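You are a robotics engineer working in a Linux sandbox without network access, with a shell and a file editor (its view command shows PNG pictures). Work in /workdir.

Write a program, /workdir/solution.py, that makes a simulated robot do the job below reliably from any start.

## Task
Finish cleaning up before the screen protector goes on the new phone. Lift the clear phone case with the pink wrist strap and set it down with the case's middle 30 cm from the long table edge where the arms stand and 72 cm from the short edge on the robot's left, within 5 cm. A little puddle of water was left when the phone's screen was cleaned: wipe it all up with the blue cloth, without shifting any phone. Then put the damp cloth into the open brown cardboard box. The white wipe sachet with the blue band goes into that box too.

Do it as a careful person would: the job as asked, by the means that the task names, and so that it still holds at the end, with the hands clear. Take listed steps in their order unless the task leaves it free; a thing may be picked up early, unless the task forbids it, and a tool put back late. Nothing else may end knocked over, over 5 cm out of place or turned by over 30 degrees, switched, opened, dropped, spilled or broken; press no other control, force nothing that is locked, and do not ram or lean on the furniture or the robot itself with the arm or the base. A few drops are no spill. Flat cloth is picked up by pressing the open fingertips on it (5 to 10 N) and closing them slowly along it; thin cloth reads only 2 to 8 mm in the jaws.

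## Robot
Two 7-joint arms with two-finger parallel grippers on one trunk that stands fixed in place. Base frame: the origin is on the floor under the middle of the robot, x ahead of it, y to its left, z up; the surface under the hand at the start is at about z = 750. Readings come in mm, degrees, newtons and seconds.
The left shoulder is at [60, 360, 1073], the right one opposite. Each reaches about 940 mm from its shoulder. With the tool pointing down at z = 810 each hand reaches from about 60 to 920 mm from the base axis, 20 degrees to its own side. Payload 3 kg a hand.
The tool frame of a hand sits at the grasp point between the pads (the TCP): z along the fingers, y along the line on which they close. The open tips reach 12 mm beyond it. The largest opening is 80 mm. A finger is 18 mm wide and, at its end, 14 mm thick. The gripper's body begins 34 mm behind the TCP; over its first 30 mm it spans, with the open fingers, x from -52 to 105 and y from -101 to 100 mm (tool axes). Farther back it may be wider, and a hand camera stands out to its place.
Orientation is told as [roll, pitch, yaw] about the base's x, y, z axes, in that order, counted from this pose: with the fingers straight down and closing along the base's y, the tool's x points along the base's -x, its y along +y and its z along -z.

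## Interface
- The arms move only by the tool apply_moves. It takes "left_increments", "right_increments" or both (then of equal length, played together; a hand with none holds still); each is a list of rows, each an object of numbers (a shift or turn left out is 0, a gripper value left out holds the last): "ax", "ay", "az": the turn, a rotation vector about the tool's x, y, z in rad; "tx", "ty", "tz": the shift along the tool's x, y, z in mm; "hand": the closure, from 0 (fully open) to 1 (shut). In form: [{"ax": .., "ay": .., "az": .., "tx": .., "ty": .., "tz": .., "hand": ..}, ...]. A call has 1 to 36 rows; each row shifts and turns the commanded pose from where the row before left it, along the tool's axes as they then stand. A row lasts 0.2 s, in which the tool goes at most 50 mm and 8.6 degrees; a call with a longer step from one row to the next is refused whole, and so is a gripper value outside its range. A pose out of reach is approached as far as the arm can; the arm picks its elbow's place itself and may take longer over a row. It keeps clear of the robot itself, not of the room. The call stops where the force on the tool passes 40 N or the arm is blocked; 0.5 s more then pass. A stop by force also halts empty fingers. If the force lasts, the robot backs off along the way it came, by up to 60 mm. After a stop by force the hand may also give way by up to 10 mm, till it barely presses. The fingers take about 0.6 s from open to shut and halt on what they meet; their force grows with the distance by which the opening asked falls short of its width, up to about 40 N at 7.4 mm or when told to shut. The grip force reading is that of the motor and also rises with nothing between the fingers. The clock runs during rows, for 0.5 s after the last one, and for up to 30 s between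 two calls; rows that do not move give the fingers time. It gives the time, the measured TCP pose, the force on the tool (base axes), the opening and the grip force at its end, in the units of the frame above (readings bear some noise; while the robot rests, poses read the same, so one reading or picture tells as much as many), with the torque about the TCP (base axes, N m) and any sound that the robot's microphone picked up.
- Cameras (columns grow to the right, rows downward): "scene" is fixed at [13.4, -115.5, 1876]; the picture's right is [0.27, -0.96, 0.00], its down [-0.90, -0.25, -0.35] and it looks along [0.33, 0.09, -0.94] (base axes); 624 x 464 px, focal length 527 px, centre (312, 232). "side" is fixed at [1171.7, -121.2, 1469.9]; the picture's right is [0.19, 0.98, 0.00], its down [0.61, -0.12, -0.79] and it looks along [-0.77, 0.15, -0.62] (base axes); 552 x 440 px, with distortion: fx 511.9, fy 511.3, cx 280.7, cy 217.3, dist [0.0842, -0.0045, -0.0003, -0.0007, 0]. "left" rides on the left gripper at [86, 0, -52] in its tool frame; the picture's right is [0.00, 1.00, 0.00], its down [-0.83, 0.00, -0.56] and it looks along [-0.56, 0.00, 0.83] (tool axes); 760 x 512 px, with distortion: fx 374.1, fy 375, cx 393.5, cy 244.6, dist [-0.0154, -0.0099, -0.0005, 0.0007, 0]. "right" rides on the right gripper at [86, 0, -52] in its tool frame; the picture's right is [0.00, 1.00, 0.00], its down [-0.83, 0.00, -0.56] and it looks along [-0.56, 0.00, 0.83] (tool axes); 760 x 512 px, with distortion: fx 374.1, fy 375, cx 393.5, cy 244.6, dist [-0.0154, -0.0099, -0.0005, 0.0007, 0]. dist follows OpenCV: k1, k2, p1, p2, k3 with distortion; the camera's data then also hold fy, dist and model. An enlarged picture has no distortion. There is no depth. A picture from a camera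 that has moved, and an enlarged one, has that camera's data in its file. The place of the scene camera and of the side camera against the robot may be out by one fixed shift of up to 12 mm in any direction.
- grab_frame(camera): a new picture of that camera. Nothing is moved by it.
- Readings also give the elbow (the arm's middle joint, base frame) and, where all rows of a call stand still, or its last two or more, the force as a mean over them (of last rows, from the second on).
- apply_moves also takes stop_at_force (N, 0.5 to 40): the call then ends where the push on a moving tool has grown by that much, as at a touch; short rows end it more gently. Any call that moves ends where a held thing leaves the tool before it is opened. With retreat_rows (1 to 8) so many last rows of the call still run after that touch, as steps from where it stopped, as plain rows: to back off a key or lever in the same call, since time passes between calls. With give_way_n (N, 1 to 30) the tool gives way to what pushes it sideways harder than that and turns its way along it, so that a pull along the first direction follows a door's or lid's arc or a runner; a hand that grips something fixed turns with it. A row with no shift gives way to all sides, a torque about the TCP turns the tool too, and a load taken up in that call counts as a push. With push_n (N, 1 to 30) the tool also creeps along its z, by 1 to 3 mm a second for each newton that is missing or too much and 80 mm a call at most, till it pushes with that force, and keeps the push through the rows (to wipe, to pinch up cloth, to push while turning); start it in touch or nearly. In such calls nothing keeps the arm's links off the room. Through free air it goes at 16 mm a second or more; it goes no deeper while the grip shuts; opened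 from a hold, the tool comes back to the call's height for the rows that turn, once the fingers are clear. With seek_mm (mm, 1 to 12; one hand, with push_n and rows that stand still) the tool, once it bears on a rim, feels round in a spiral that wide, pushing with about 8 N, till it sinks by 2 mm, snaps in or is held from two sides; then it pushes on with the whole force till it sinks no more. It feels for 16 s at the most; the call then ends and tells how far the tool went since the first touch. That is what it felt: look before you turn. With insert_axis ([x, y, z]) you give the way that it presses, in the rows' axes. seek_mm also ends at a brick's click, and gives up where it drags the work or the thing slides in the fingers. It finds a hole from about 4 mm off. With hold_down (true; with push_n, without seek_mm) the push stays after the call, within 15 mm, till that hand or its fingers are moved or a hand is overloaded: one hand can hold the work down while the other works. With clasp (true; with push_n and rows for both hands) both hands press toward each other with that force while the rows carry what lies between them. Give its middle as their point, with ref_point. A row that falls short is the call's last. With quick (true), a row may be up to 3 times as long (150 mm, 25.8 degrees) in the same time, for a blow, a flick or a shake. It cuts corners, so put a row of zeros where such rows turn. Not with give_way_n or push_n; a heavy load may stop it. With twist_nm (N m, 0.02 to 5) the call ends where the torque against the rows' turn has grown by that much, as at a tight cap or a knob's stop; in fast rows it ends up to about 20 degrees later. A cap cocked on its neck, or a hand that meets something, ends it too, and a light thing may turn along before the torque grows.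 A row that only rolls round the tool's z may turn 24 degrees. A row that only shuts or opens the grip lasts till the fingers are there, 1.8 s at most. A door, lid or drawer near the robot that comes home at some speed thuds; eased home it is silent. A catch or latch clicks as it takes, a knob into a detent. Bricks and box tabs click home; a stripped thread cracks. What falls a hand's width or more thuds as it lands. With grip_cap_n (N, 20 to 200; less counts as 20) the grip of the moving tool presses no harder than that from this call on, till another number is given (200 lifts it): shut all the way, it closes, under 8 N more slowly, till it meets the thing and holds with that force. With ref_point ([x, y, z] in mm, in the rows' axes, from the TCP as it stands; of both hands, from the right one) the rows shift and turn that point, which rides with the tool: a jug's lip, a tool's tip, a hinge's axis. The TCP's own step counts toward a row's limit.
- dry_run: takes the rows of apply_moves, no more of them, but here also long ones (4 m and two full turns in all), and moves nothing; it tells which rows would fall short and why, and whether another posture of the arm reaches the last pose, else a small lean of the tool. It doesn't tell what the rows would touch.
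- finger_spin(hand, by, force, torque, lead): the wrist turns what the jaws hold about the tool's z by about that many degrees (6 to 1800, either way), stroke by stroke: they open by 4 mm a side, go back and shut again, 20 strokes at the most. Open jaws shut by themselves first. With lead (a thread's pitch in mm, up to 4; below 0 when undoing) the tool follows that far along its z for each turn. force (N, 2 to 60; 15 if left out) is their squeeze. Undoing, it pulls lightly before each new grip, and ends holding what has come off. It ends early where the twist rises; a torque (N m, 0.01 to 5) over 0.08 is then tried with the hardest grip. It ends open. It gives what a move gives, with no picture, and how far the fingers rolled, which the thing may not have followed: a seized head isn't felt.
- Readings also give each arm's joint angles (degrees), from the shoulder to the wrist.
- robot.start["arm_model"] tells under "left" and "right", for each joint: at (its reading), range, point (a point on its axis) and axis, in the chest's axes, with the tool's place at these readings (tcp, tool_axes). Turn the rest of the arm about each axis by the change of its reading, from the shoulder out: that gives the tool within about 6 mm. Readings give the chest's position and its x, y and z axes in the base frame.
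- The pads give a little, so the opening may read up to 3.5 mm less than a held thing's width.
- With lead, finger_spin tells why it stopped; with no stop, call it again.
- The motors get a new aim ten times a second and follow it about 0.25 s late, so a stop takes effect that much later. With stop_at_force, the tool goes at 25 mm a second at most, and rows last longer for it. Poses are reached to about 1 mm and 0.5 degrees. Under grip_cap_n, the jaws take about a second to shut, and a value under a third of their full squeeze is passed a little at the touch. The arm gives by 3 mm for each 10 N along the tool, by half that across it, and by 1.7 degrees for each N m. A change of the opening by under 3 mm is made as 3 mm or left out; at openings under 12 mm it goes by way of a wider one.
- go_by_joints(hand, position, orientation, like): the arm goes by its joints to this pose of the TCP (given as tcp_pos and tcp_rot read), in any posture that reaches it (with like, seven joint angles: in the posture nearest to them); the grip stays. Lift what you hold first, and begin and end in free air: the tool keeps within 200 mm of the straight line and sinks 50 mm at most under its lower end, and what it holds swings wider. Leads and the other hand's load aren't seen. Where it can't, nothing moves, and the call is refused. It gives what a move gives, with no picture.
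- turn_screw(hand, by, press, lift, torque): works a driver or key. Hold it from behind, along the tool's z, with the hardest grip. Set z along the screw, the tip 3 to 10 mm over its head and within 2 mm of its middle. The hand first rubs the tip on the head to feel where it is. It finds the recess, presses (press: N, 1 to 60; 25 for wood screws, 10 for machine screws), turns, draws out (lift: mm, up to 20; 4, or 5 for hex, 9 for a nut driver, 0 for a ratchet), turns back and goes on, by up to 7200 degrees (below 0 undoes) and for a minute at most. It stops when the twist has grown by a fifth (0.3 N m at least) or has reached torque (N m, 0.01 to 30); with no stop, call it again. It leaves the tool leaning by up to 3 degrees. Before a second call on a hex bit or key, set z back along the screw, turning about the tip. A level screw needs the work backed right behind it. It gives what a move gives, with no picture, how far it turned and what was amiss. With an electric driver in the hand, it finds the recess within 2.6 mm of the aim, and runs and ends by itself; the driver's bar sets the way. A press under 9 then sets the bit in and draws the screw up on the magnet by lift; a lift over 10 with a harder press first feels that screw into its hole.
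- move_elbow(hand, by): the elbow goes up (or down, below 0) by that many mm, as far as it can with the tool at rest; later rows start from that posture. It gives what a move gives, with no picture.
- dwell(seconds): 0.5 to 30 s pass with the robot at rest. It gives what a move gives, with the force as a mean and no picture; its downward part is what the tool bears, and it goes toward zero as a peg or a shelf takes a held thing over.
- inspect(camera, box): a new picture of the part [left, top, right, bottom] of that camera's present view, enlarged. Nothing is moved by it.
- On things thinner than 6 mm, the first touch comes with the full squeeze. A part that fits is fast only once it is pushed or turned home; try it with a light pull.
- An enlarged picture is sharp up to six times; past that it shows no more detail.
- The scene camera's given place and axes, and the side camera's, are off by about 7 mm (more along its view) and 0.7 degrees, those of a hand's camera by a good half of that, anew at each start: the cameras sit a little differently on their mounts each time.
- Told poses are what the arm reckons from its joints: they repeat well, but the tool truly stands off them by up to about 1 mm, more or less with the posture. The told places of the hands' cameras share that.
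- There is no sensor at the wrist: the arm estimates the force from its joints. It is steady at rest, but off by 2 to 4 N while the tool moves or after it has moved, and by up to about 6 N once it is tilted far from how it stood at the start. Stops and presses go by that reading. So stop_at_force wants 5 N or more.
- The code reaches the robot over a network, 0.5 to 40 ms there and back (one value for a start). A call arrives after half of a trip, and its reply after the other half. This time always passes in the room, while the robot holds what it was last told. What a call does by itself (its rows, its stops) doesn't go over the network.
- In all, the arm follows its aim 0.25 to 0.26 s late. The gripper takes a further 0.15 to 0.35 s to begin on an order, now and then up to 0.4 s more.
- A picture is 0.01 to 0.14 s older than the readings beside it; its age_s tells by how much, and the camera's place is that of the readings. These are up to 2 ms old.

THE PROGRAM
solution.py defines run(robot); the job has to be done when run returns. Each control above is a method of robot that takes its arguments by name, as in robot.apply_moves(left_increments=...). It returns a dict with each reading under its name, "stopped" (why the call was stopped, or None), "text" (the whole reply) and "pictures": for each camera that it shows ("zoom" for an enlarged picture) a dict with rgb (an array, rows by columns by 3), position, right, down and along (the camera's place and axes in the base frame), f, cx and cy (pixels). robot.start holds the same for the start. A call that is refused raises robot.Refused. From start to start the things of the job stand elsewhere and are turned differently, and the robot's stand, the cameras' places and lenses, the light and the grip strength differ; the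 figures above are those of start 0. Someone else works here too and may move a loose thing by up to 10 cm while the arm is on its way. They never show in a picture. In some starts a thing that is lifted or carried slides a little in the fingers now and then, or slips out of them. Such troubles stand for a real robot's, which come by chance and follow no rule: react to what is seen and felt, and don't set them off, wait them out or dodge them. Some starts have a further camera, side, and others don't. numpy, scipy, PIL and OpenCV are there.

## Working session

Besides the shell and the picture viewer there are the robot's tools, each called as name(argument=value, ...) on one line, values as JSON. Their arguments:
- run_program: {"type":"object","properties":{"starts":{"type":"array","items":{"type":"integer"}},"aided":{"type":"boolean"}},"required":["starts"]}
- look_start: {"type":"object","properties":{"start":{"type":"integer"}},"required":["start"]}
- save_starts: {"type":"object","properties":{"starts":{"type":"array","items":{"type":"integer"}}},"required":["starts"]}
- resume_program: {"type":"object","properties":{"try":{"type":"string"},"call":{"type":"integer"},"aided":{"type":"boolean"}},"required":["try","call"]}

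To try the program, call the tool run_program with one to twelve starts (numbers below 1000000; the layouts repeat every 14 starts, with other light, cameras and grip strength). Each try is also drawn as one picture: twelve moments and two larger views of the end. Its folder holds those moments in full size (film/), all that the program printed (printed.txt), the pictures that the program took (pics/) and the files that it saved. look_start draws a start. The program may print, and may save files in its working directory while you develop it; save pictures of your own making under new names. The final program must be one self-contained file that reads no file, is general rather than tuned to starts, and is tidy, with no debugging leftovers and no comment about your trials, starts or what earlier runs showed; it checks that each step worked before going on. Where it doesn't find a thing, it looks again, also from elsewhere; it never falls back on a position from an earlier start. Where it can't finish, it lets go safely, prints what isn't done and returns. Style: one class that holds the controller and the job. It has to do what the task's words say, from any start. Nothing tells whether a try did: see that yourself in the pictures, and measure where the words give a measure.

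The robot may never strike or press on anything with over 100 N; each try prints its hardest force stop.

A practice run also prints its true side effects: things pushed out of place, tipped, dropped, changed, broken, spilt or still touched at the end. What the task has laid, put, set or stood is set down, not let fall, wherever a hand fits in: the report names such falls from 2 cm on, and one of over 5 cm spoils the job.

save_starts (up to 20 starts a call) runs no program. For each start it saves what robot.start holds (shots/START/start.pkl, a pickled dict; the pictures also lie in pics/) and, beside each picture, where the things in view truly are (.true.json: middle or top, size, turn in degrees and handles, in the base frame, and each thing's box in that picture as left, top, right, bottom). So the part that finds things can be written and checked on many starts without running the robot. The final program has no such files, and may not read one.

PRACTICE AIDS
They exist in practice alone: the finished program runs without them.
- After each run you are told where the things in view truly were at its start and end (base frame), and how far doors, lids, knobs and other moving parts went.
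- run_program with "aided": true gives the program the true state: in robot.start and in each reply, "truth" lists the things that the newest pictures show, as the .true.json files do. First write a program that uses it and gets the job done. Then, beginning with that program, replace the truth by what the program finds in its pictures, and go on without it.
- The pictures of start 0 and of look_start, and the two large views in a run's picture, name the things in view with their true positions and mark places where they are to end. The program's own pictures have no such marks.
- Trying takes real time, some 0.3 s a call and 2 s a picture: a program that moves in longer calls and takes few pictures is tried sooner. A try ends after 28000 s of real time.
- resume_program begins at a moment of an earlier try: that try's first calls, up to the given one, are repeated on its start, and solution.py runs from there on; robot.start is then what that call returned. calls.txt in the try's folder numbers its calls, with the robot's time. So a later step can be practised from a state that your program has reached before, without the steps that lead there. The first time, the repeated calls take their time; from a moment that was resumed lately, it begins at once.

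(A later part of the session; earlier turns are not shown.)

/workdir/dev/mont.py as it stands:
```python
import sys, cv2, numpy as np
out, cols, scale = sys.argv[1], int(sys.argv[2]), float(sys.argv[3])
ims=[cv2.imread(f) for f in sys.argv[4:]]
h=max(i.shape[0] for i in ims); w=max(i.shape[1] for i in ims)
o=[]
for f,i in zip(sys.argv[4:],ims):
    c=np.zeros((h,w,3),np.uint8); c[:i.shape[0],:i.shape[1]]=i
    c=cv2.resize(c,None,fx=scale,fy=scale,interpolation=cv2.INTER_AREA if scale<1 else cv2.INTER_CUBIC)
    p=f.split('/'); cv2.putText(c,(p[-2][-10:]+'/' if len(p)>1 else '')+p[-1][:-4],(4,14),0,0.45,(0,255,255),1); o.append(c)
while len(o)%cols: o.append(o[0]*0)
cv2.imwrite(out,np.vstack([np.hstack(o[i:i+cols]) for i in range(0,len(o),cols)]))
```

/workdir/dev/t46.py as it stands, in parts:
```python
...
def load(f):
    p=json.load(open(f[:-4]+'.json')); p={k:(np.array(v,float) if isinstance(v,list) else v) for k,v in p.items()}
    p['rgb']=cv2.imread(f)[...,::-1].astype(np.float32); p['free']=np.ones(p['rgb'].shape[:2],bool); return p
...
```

View /workdir/view/m1.png

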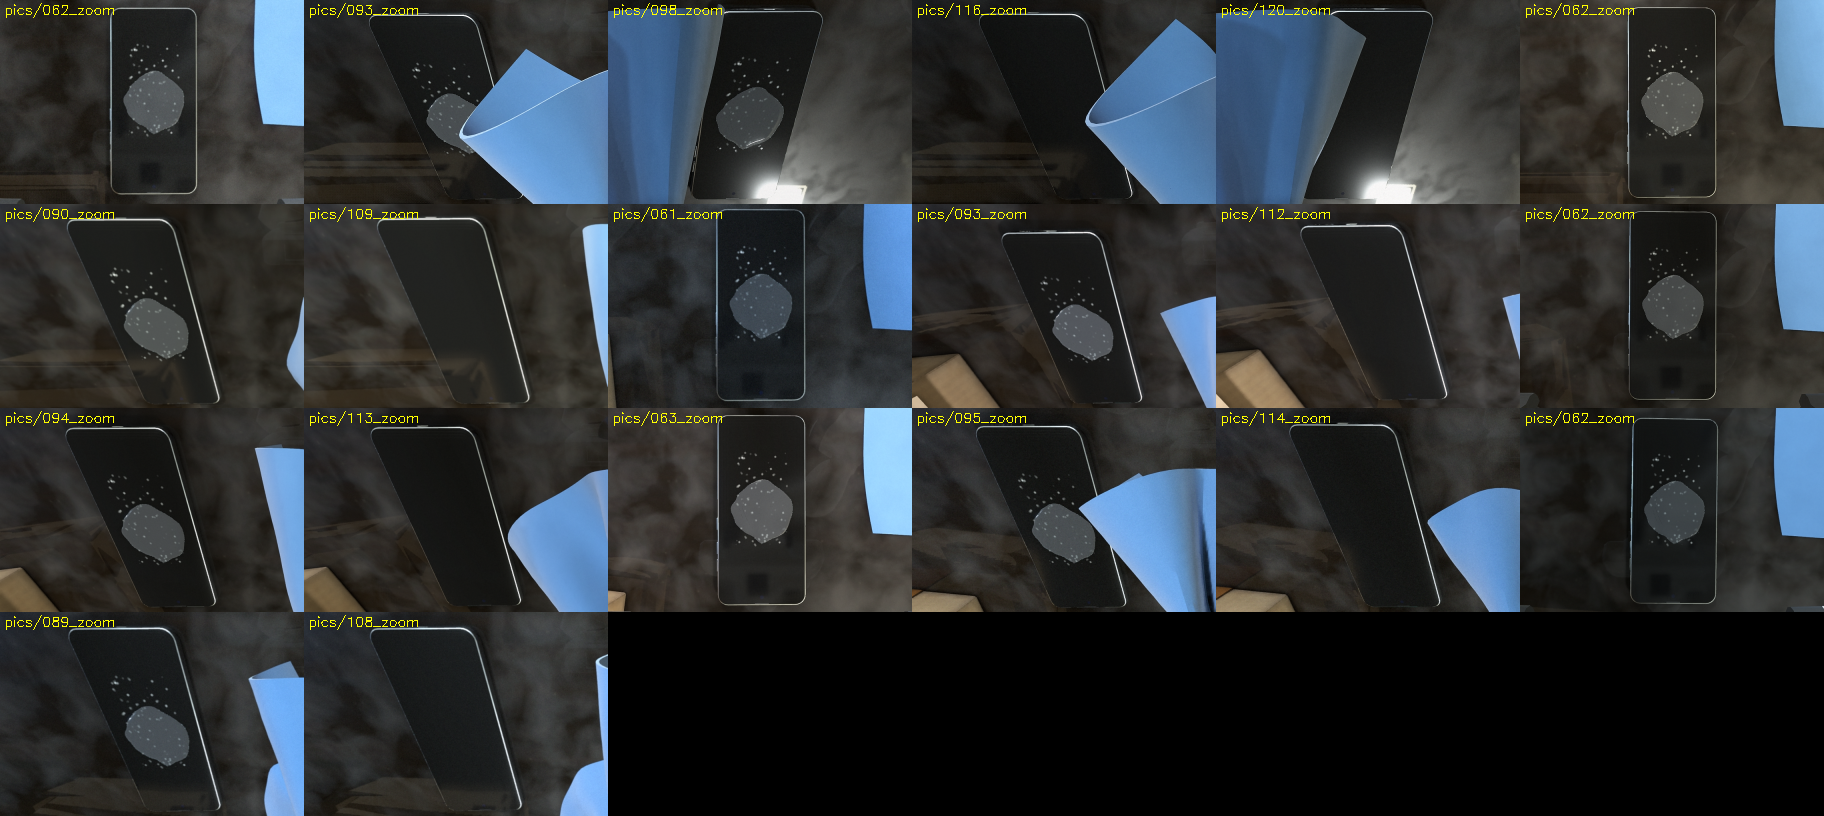

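View /workdir/view/m2.png

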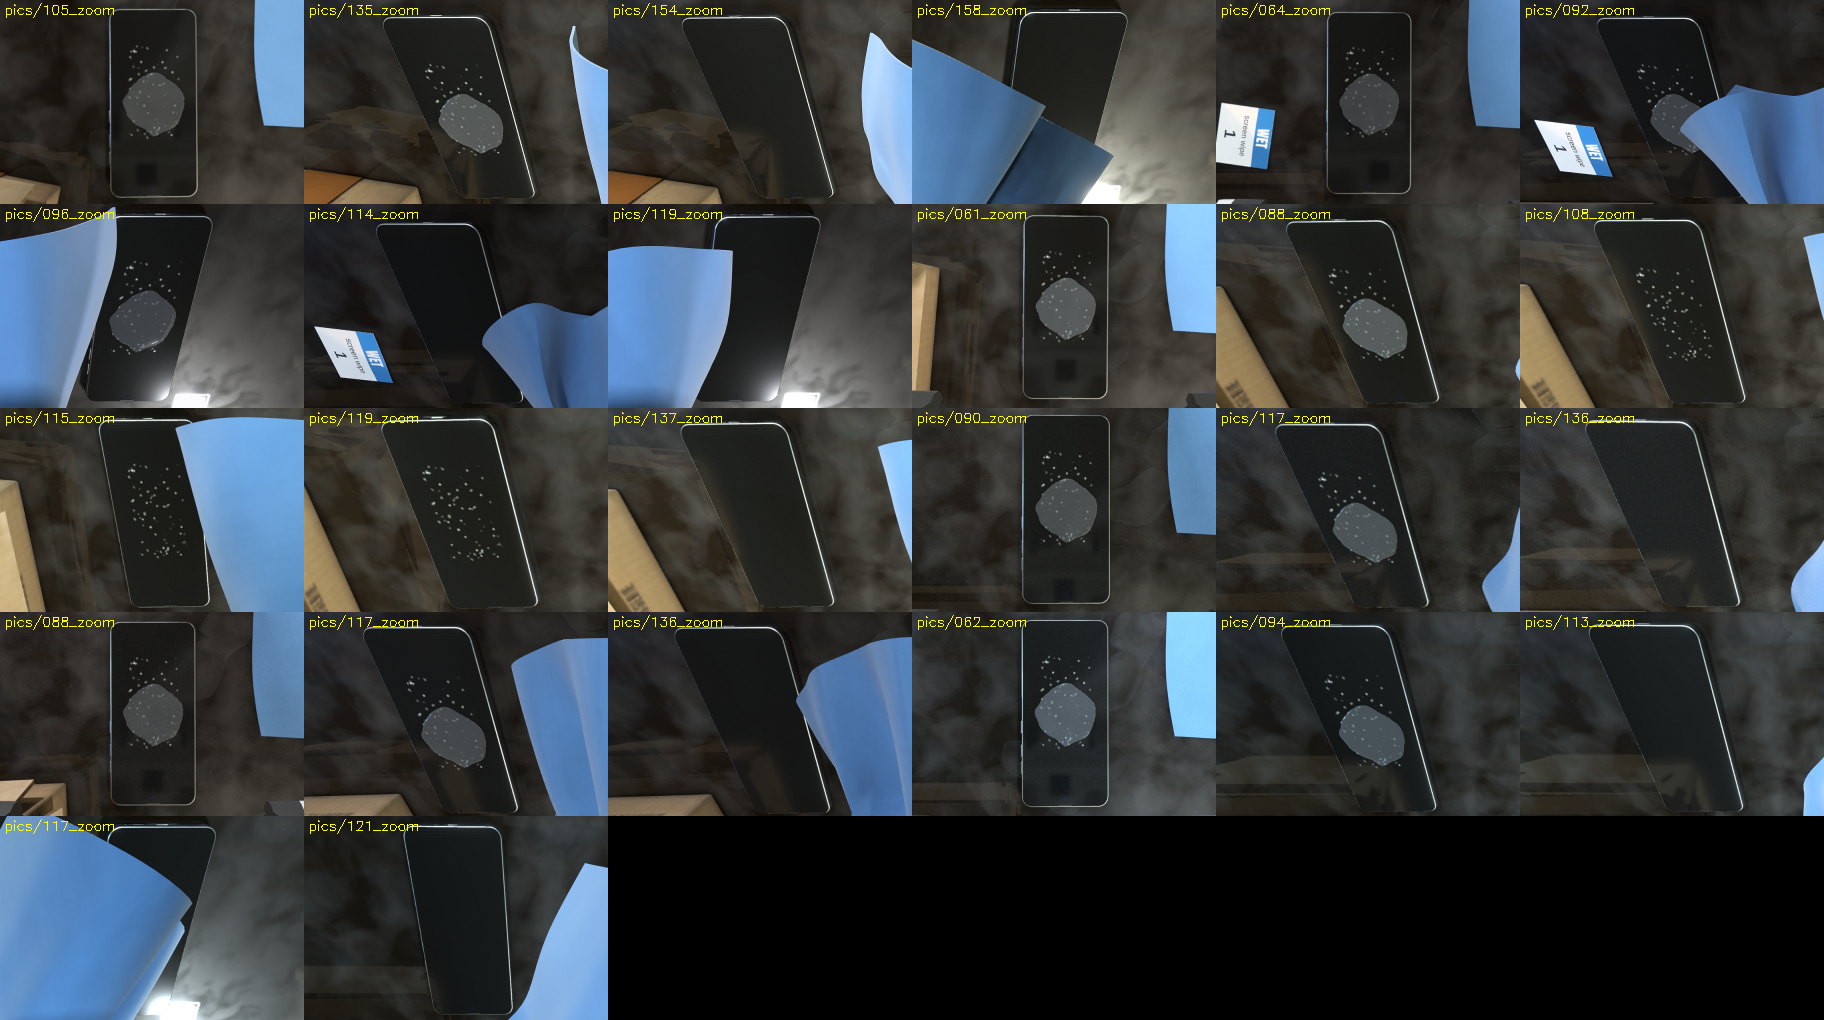

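```bash
cd /workdir && python3 - <<'E'
import cv2, json, numpy as np
d='runs/061_start910/pics/'
out=[]
for a,b in (('093','116'),('098','120')):
    A=cv2.imread(d+a+'_zoom.png',0); B=cv2.imread(d+b+'_zoom.png',0)
    pa=json.load(open(d+a+'_zoom.json')); pb=json.load(open(d+b+'_zoom.json'))
    print(a,b,np.round(np.array(pa['position'])-np.array(pb['position']),2), pa['f'])
    out.append(np.dstack([A,A,B]))
cv2.imwrite('view/m3.png',np.hstack(out))
E
ls runs/061_start921 runs/061_start921/film; ls runs/061_start921/pics | tail -n 12; python3 -c "import ast;ast.parse(open('solution.py').read())"; grep -n "open(\|truth\|pickle\|imwrite" solution.py | head
```

```text
093 116 [-0.5 -0.1 -1.2] 726.3
098 120 [ 0.  -0.1  1.4] 1057.1
runs/061_start921:
calls.txt
film
film.png
pics
printed.txt
solution.py

runs/061_start921/film:
00_0s.png
01_19s.png
02_49s.png
03_69s.png
04_92s.png
05_112s.png
06_144s.png
07_170s.png
08_236s.png
09_279s.png
10_347s.png
11_400s.png
209_left.json
209_left.png
211_left.json
211_left.png
214_right.json
214_right.png
216_right.json
216_right.png
219_right.json
219_right.png
221_right.json
221_right.png
```

View /workdir/view/m3.png

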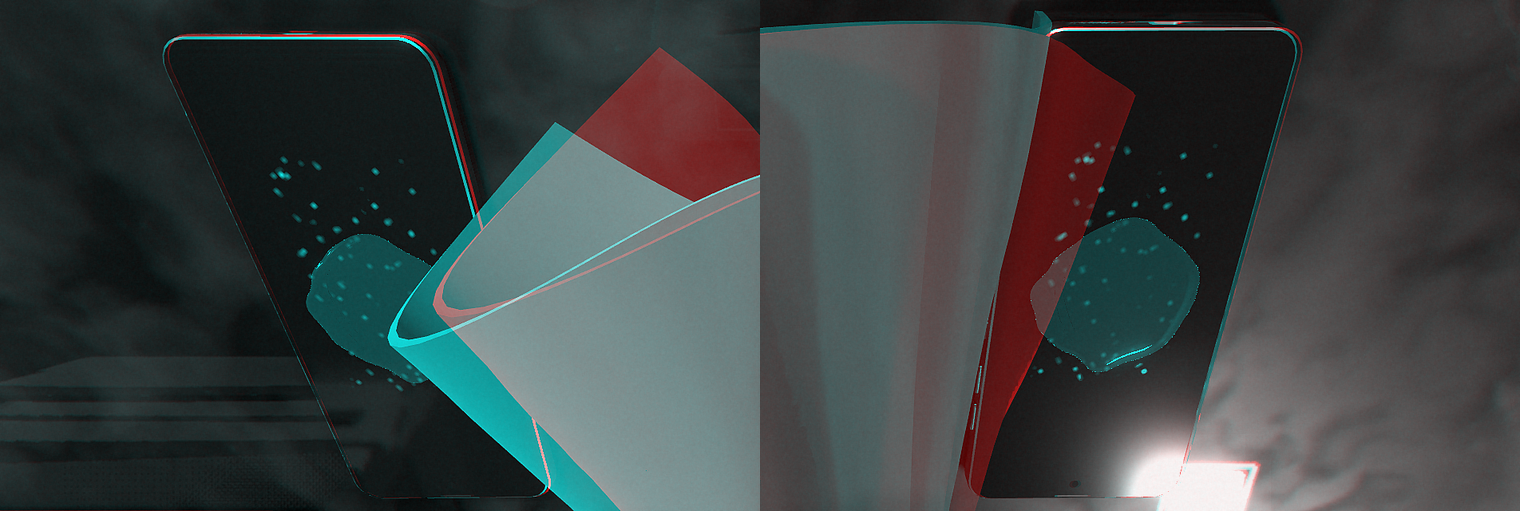

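View /workdir/runs/061_start921/film.png

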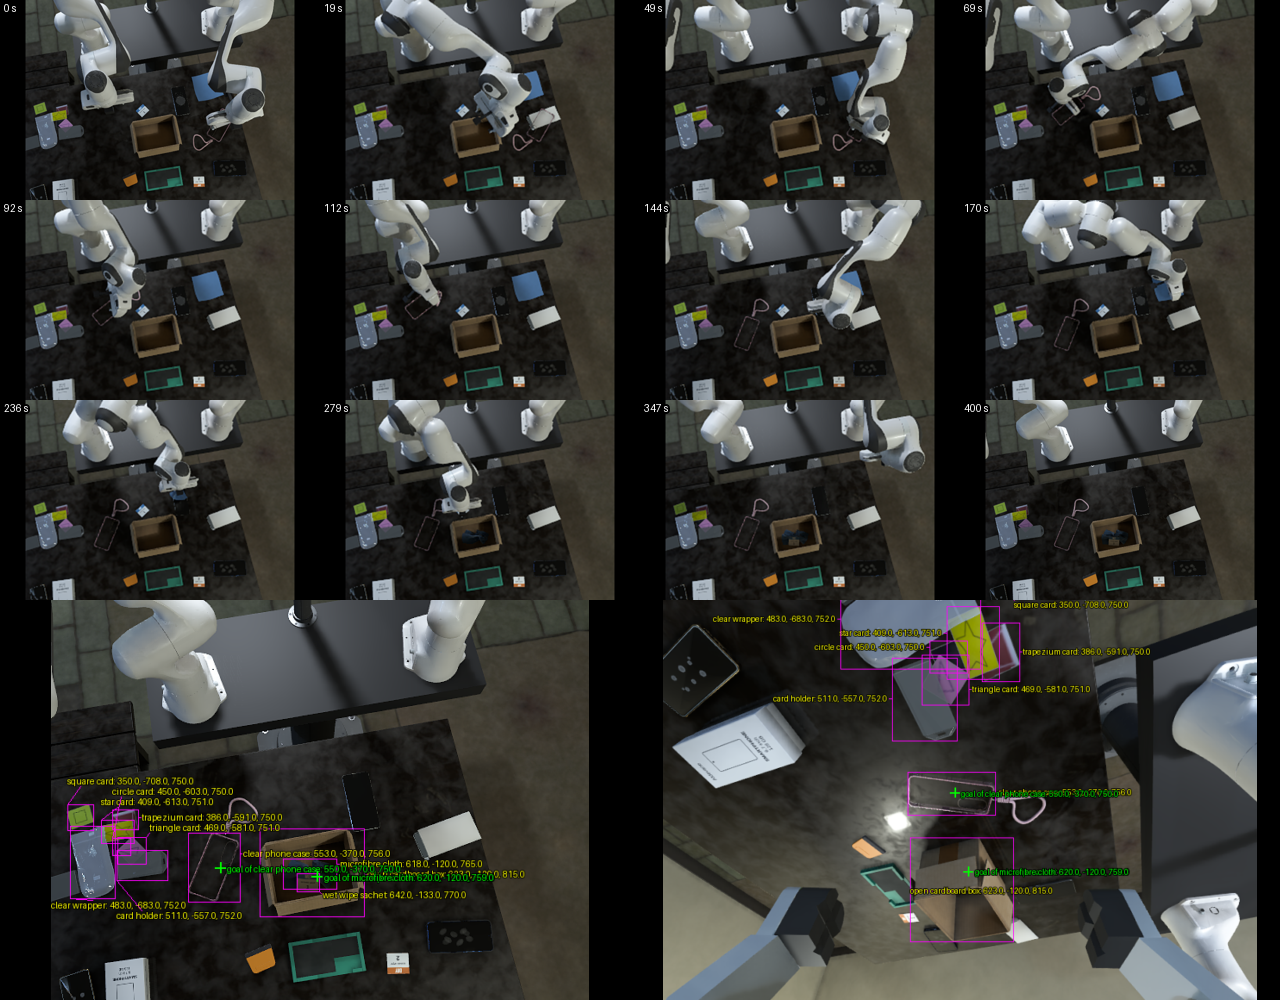

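```bash
cd /workdir && cmp solution.py runs/061_start921/solution.py && echo same; python3 dev/mont.py view/m1.png 3 0.7 $(ls runs/061_start921/pics/*.png | tail -n 6)
```

```text
same
```

View /workdir/view/m1.png

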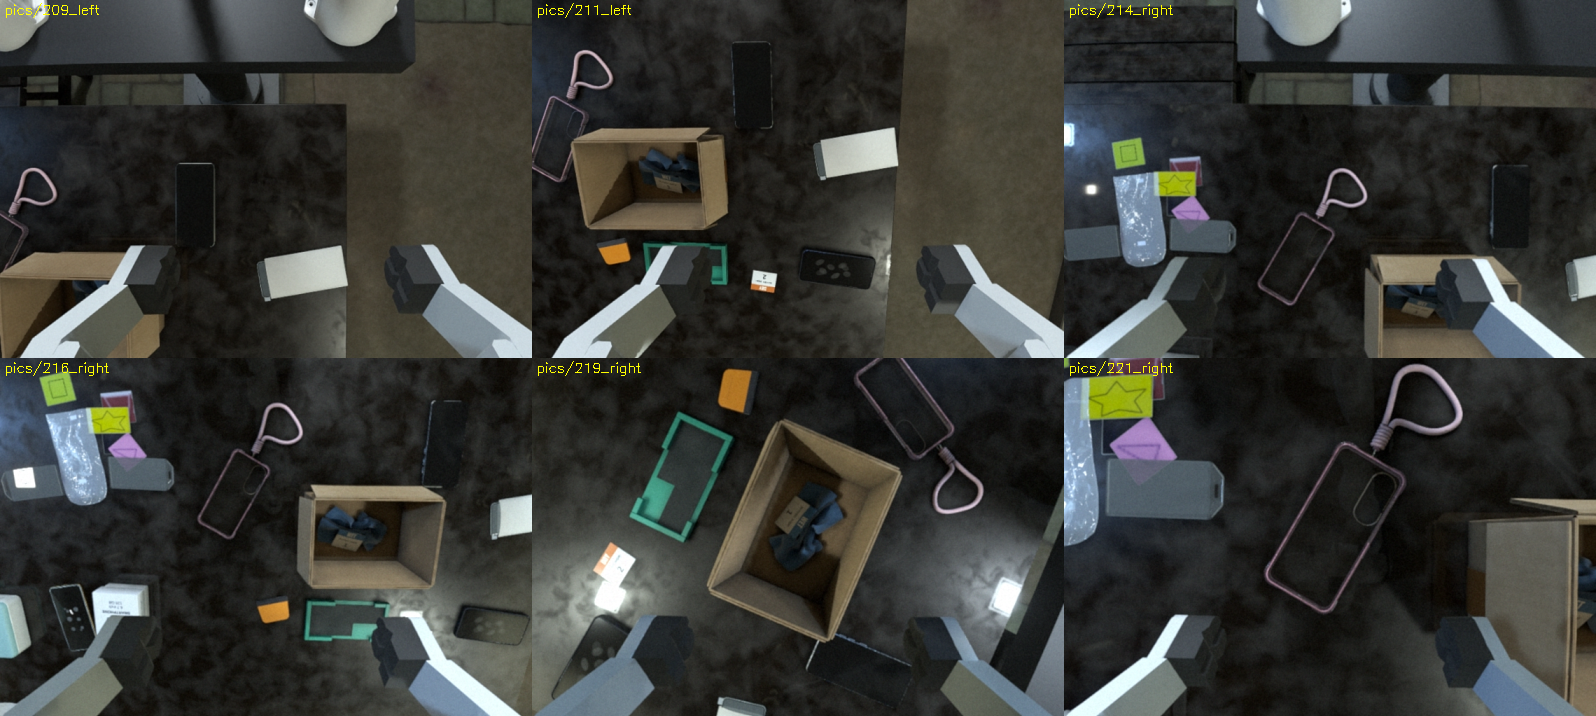

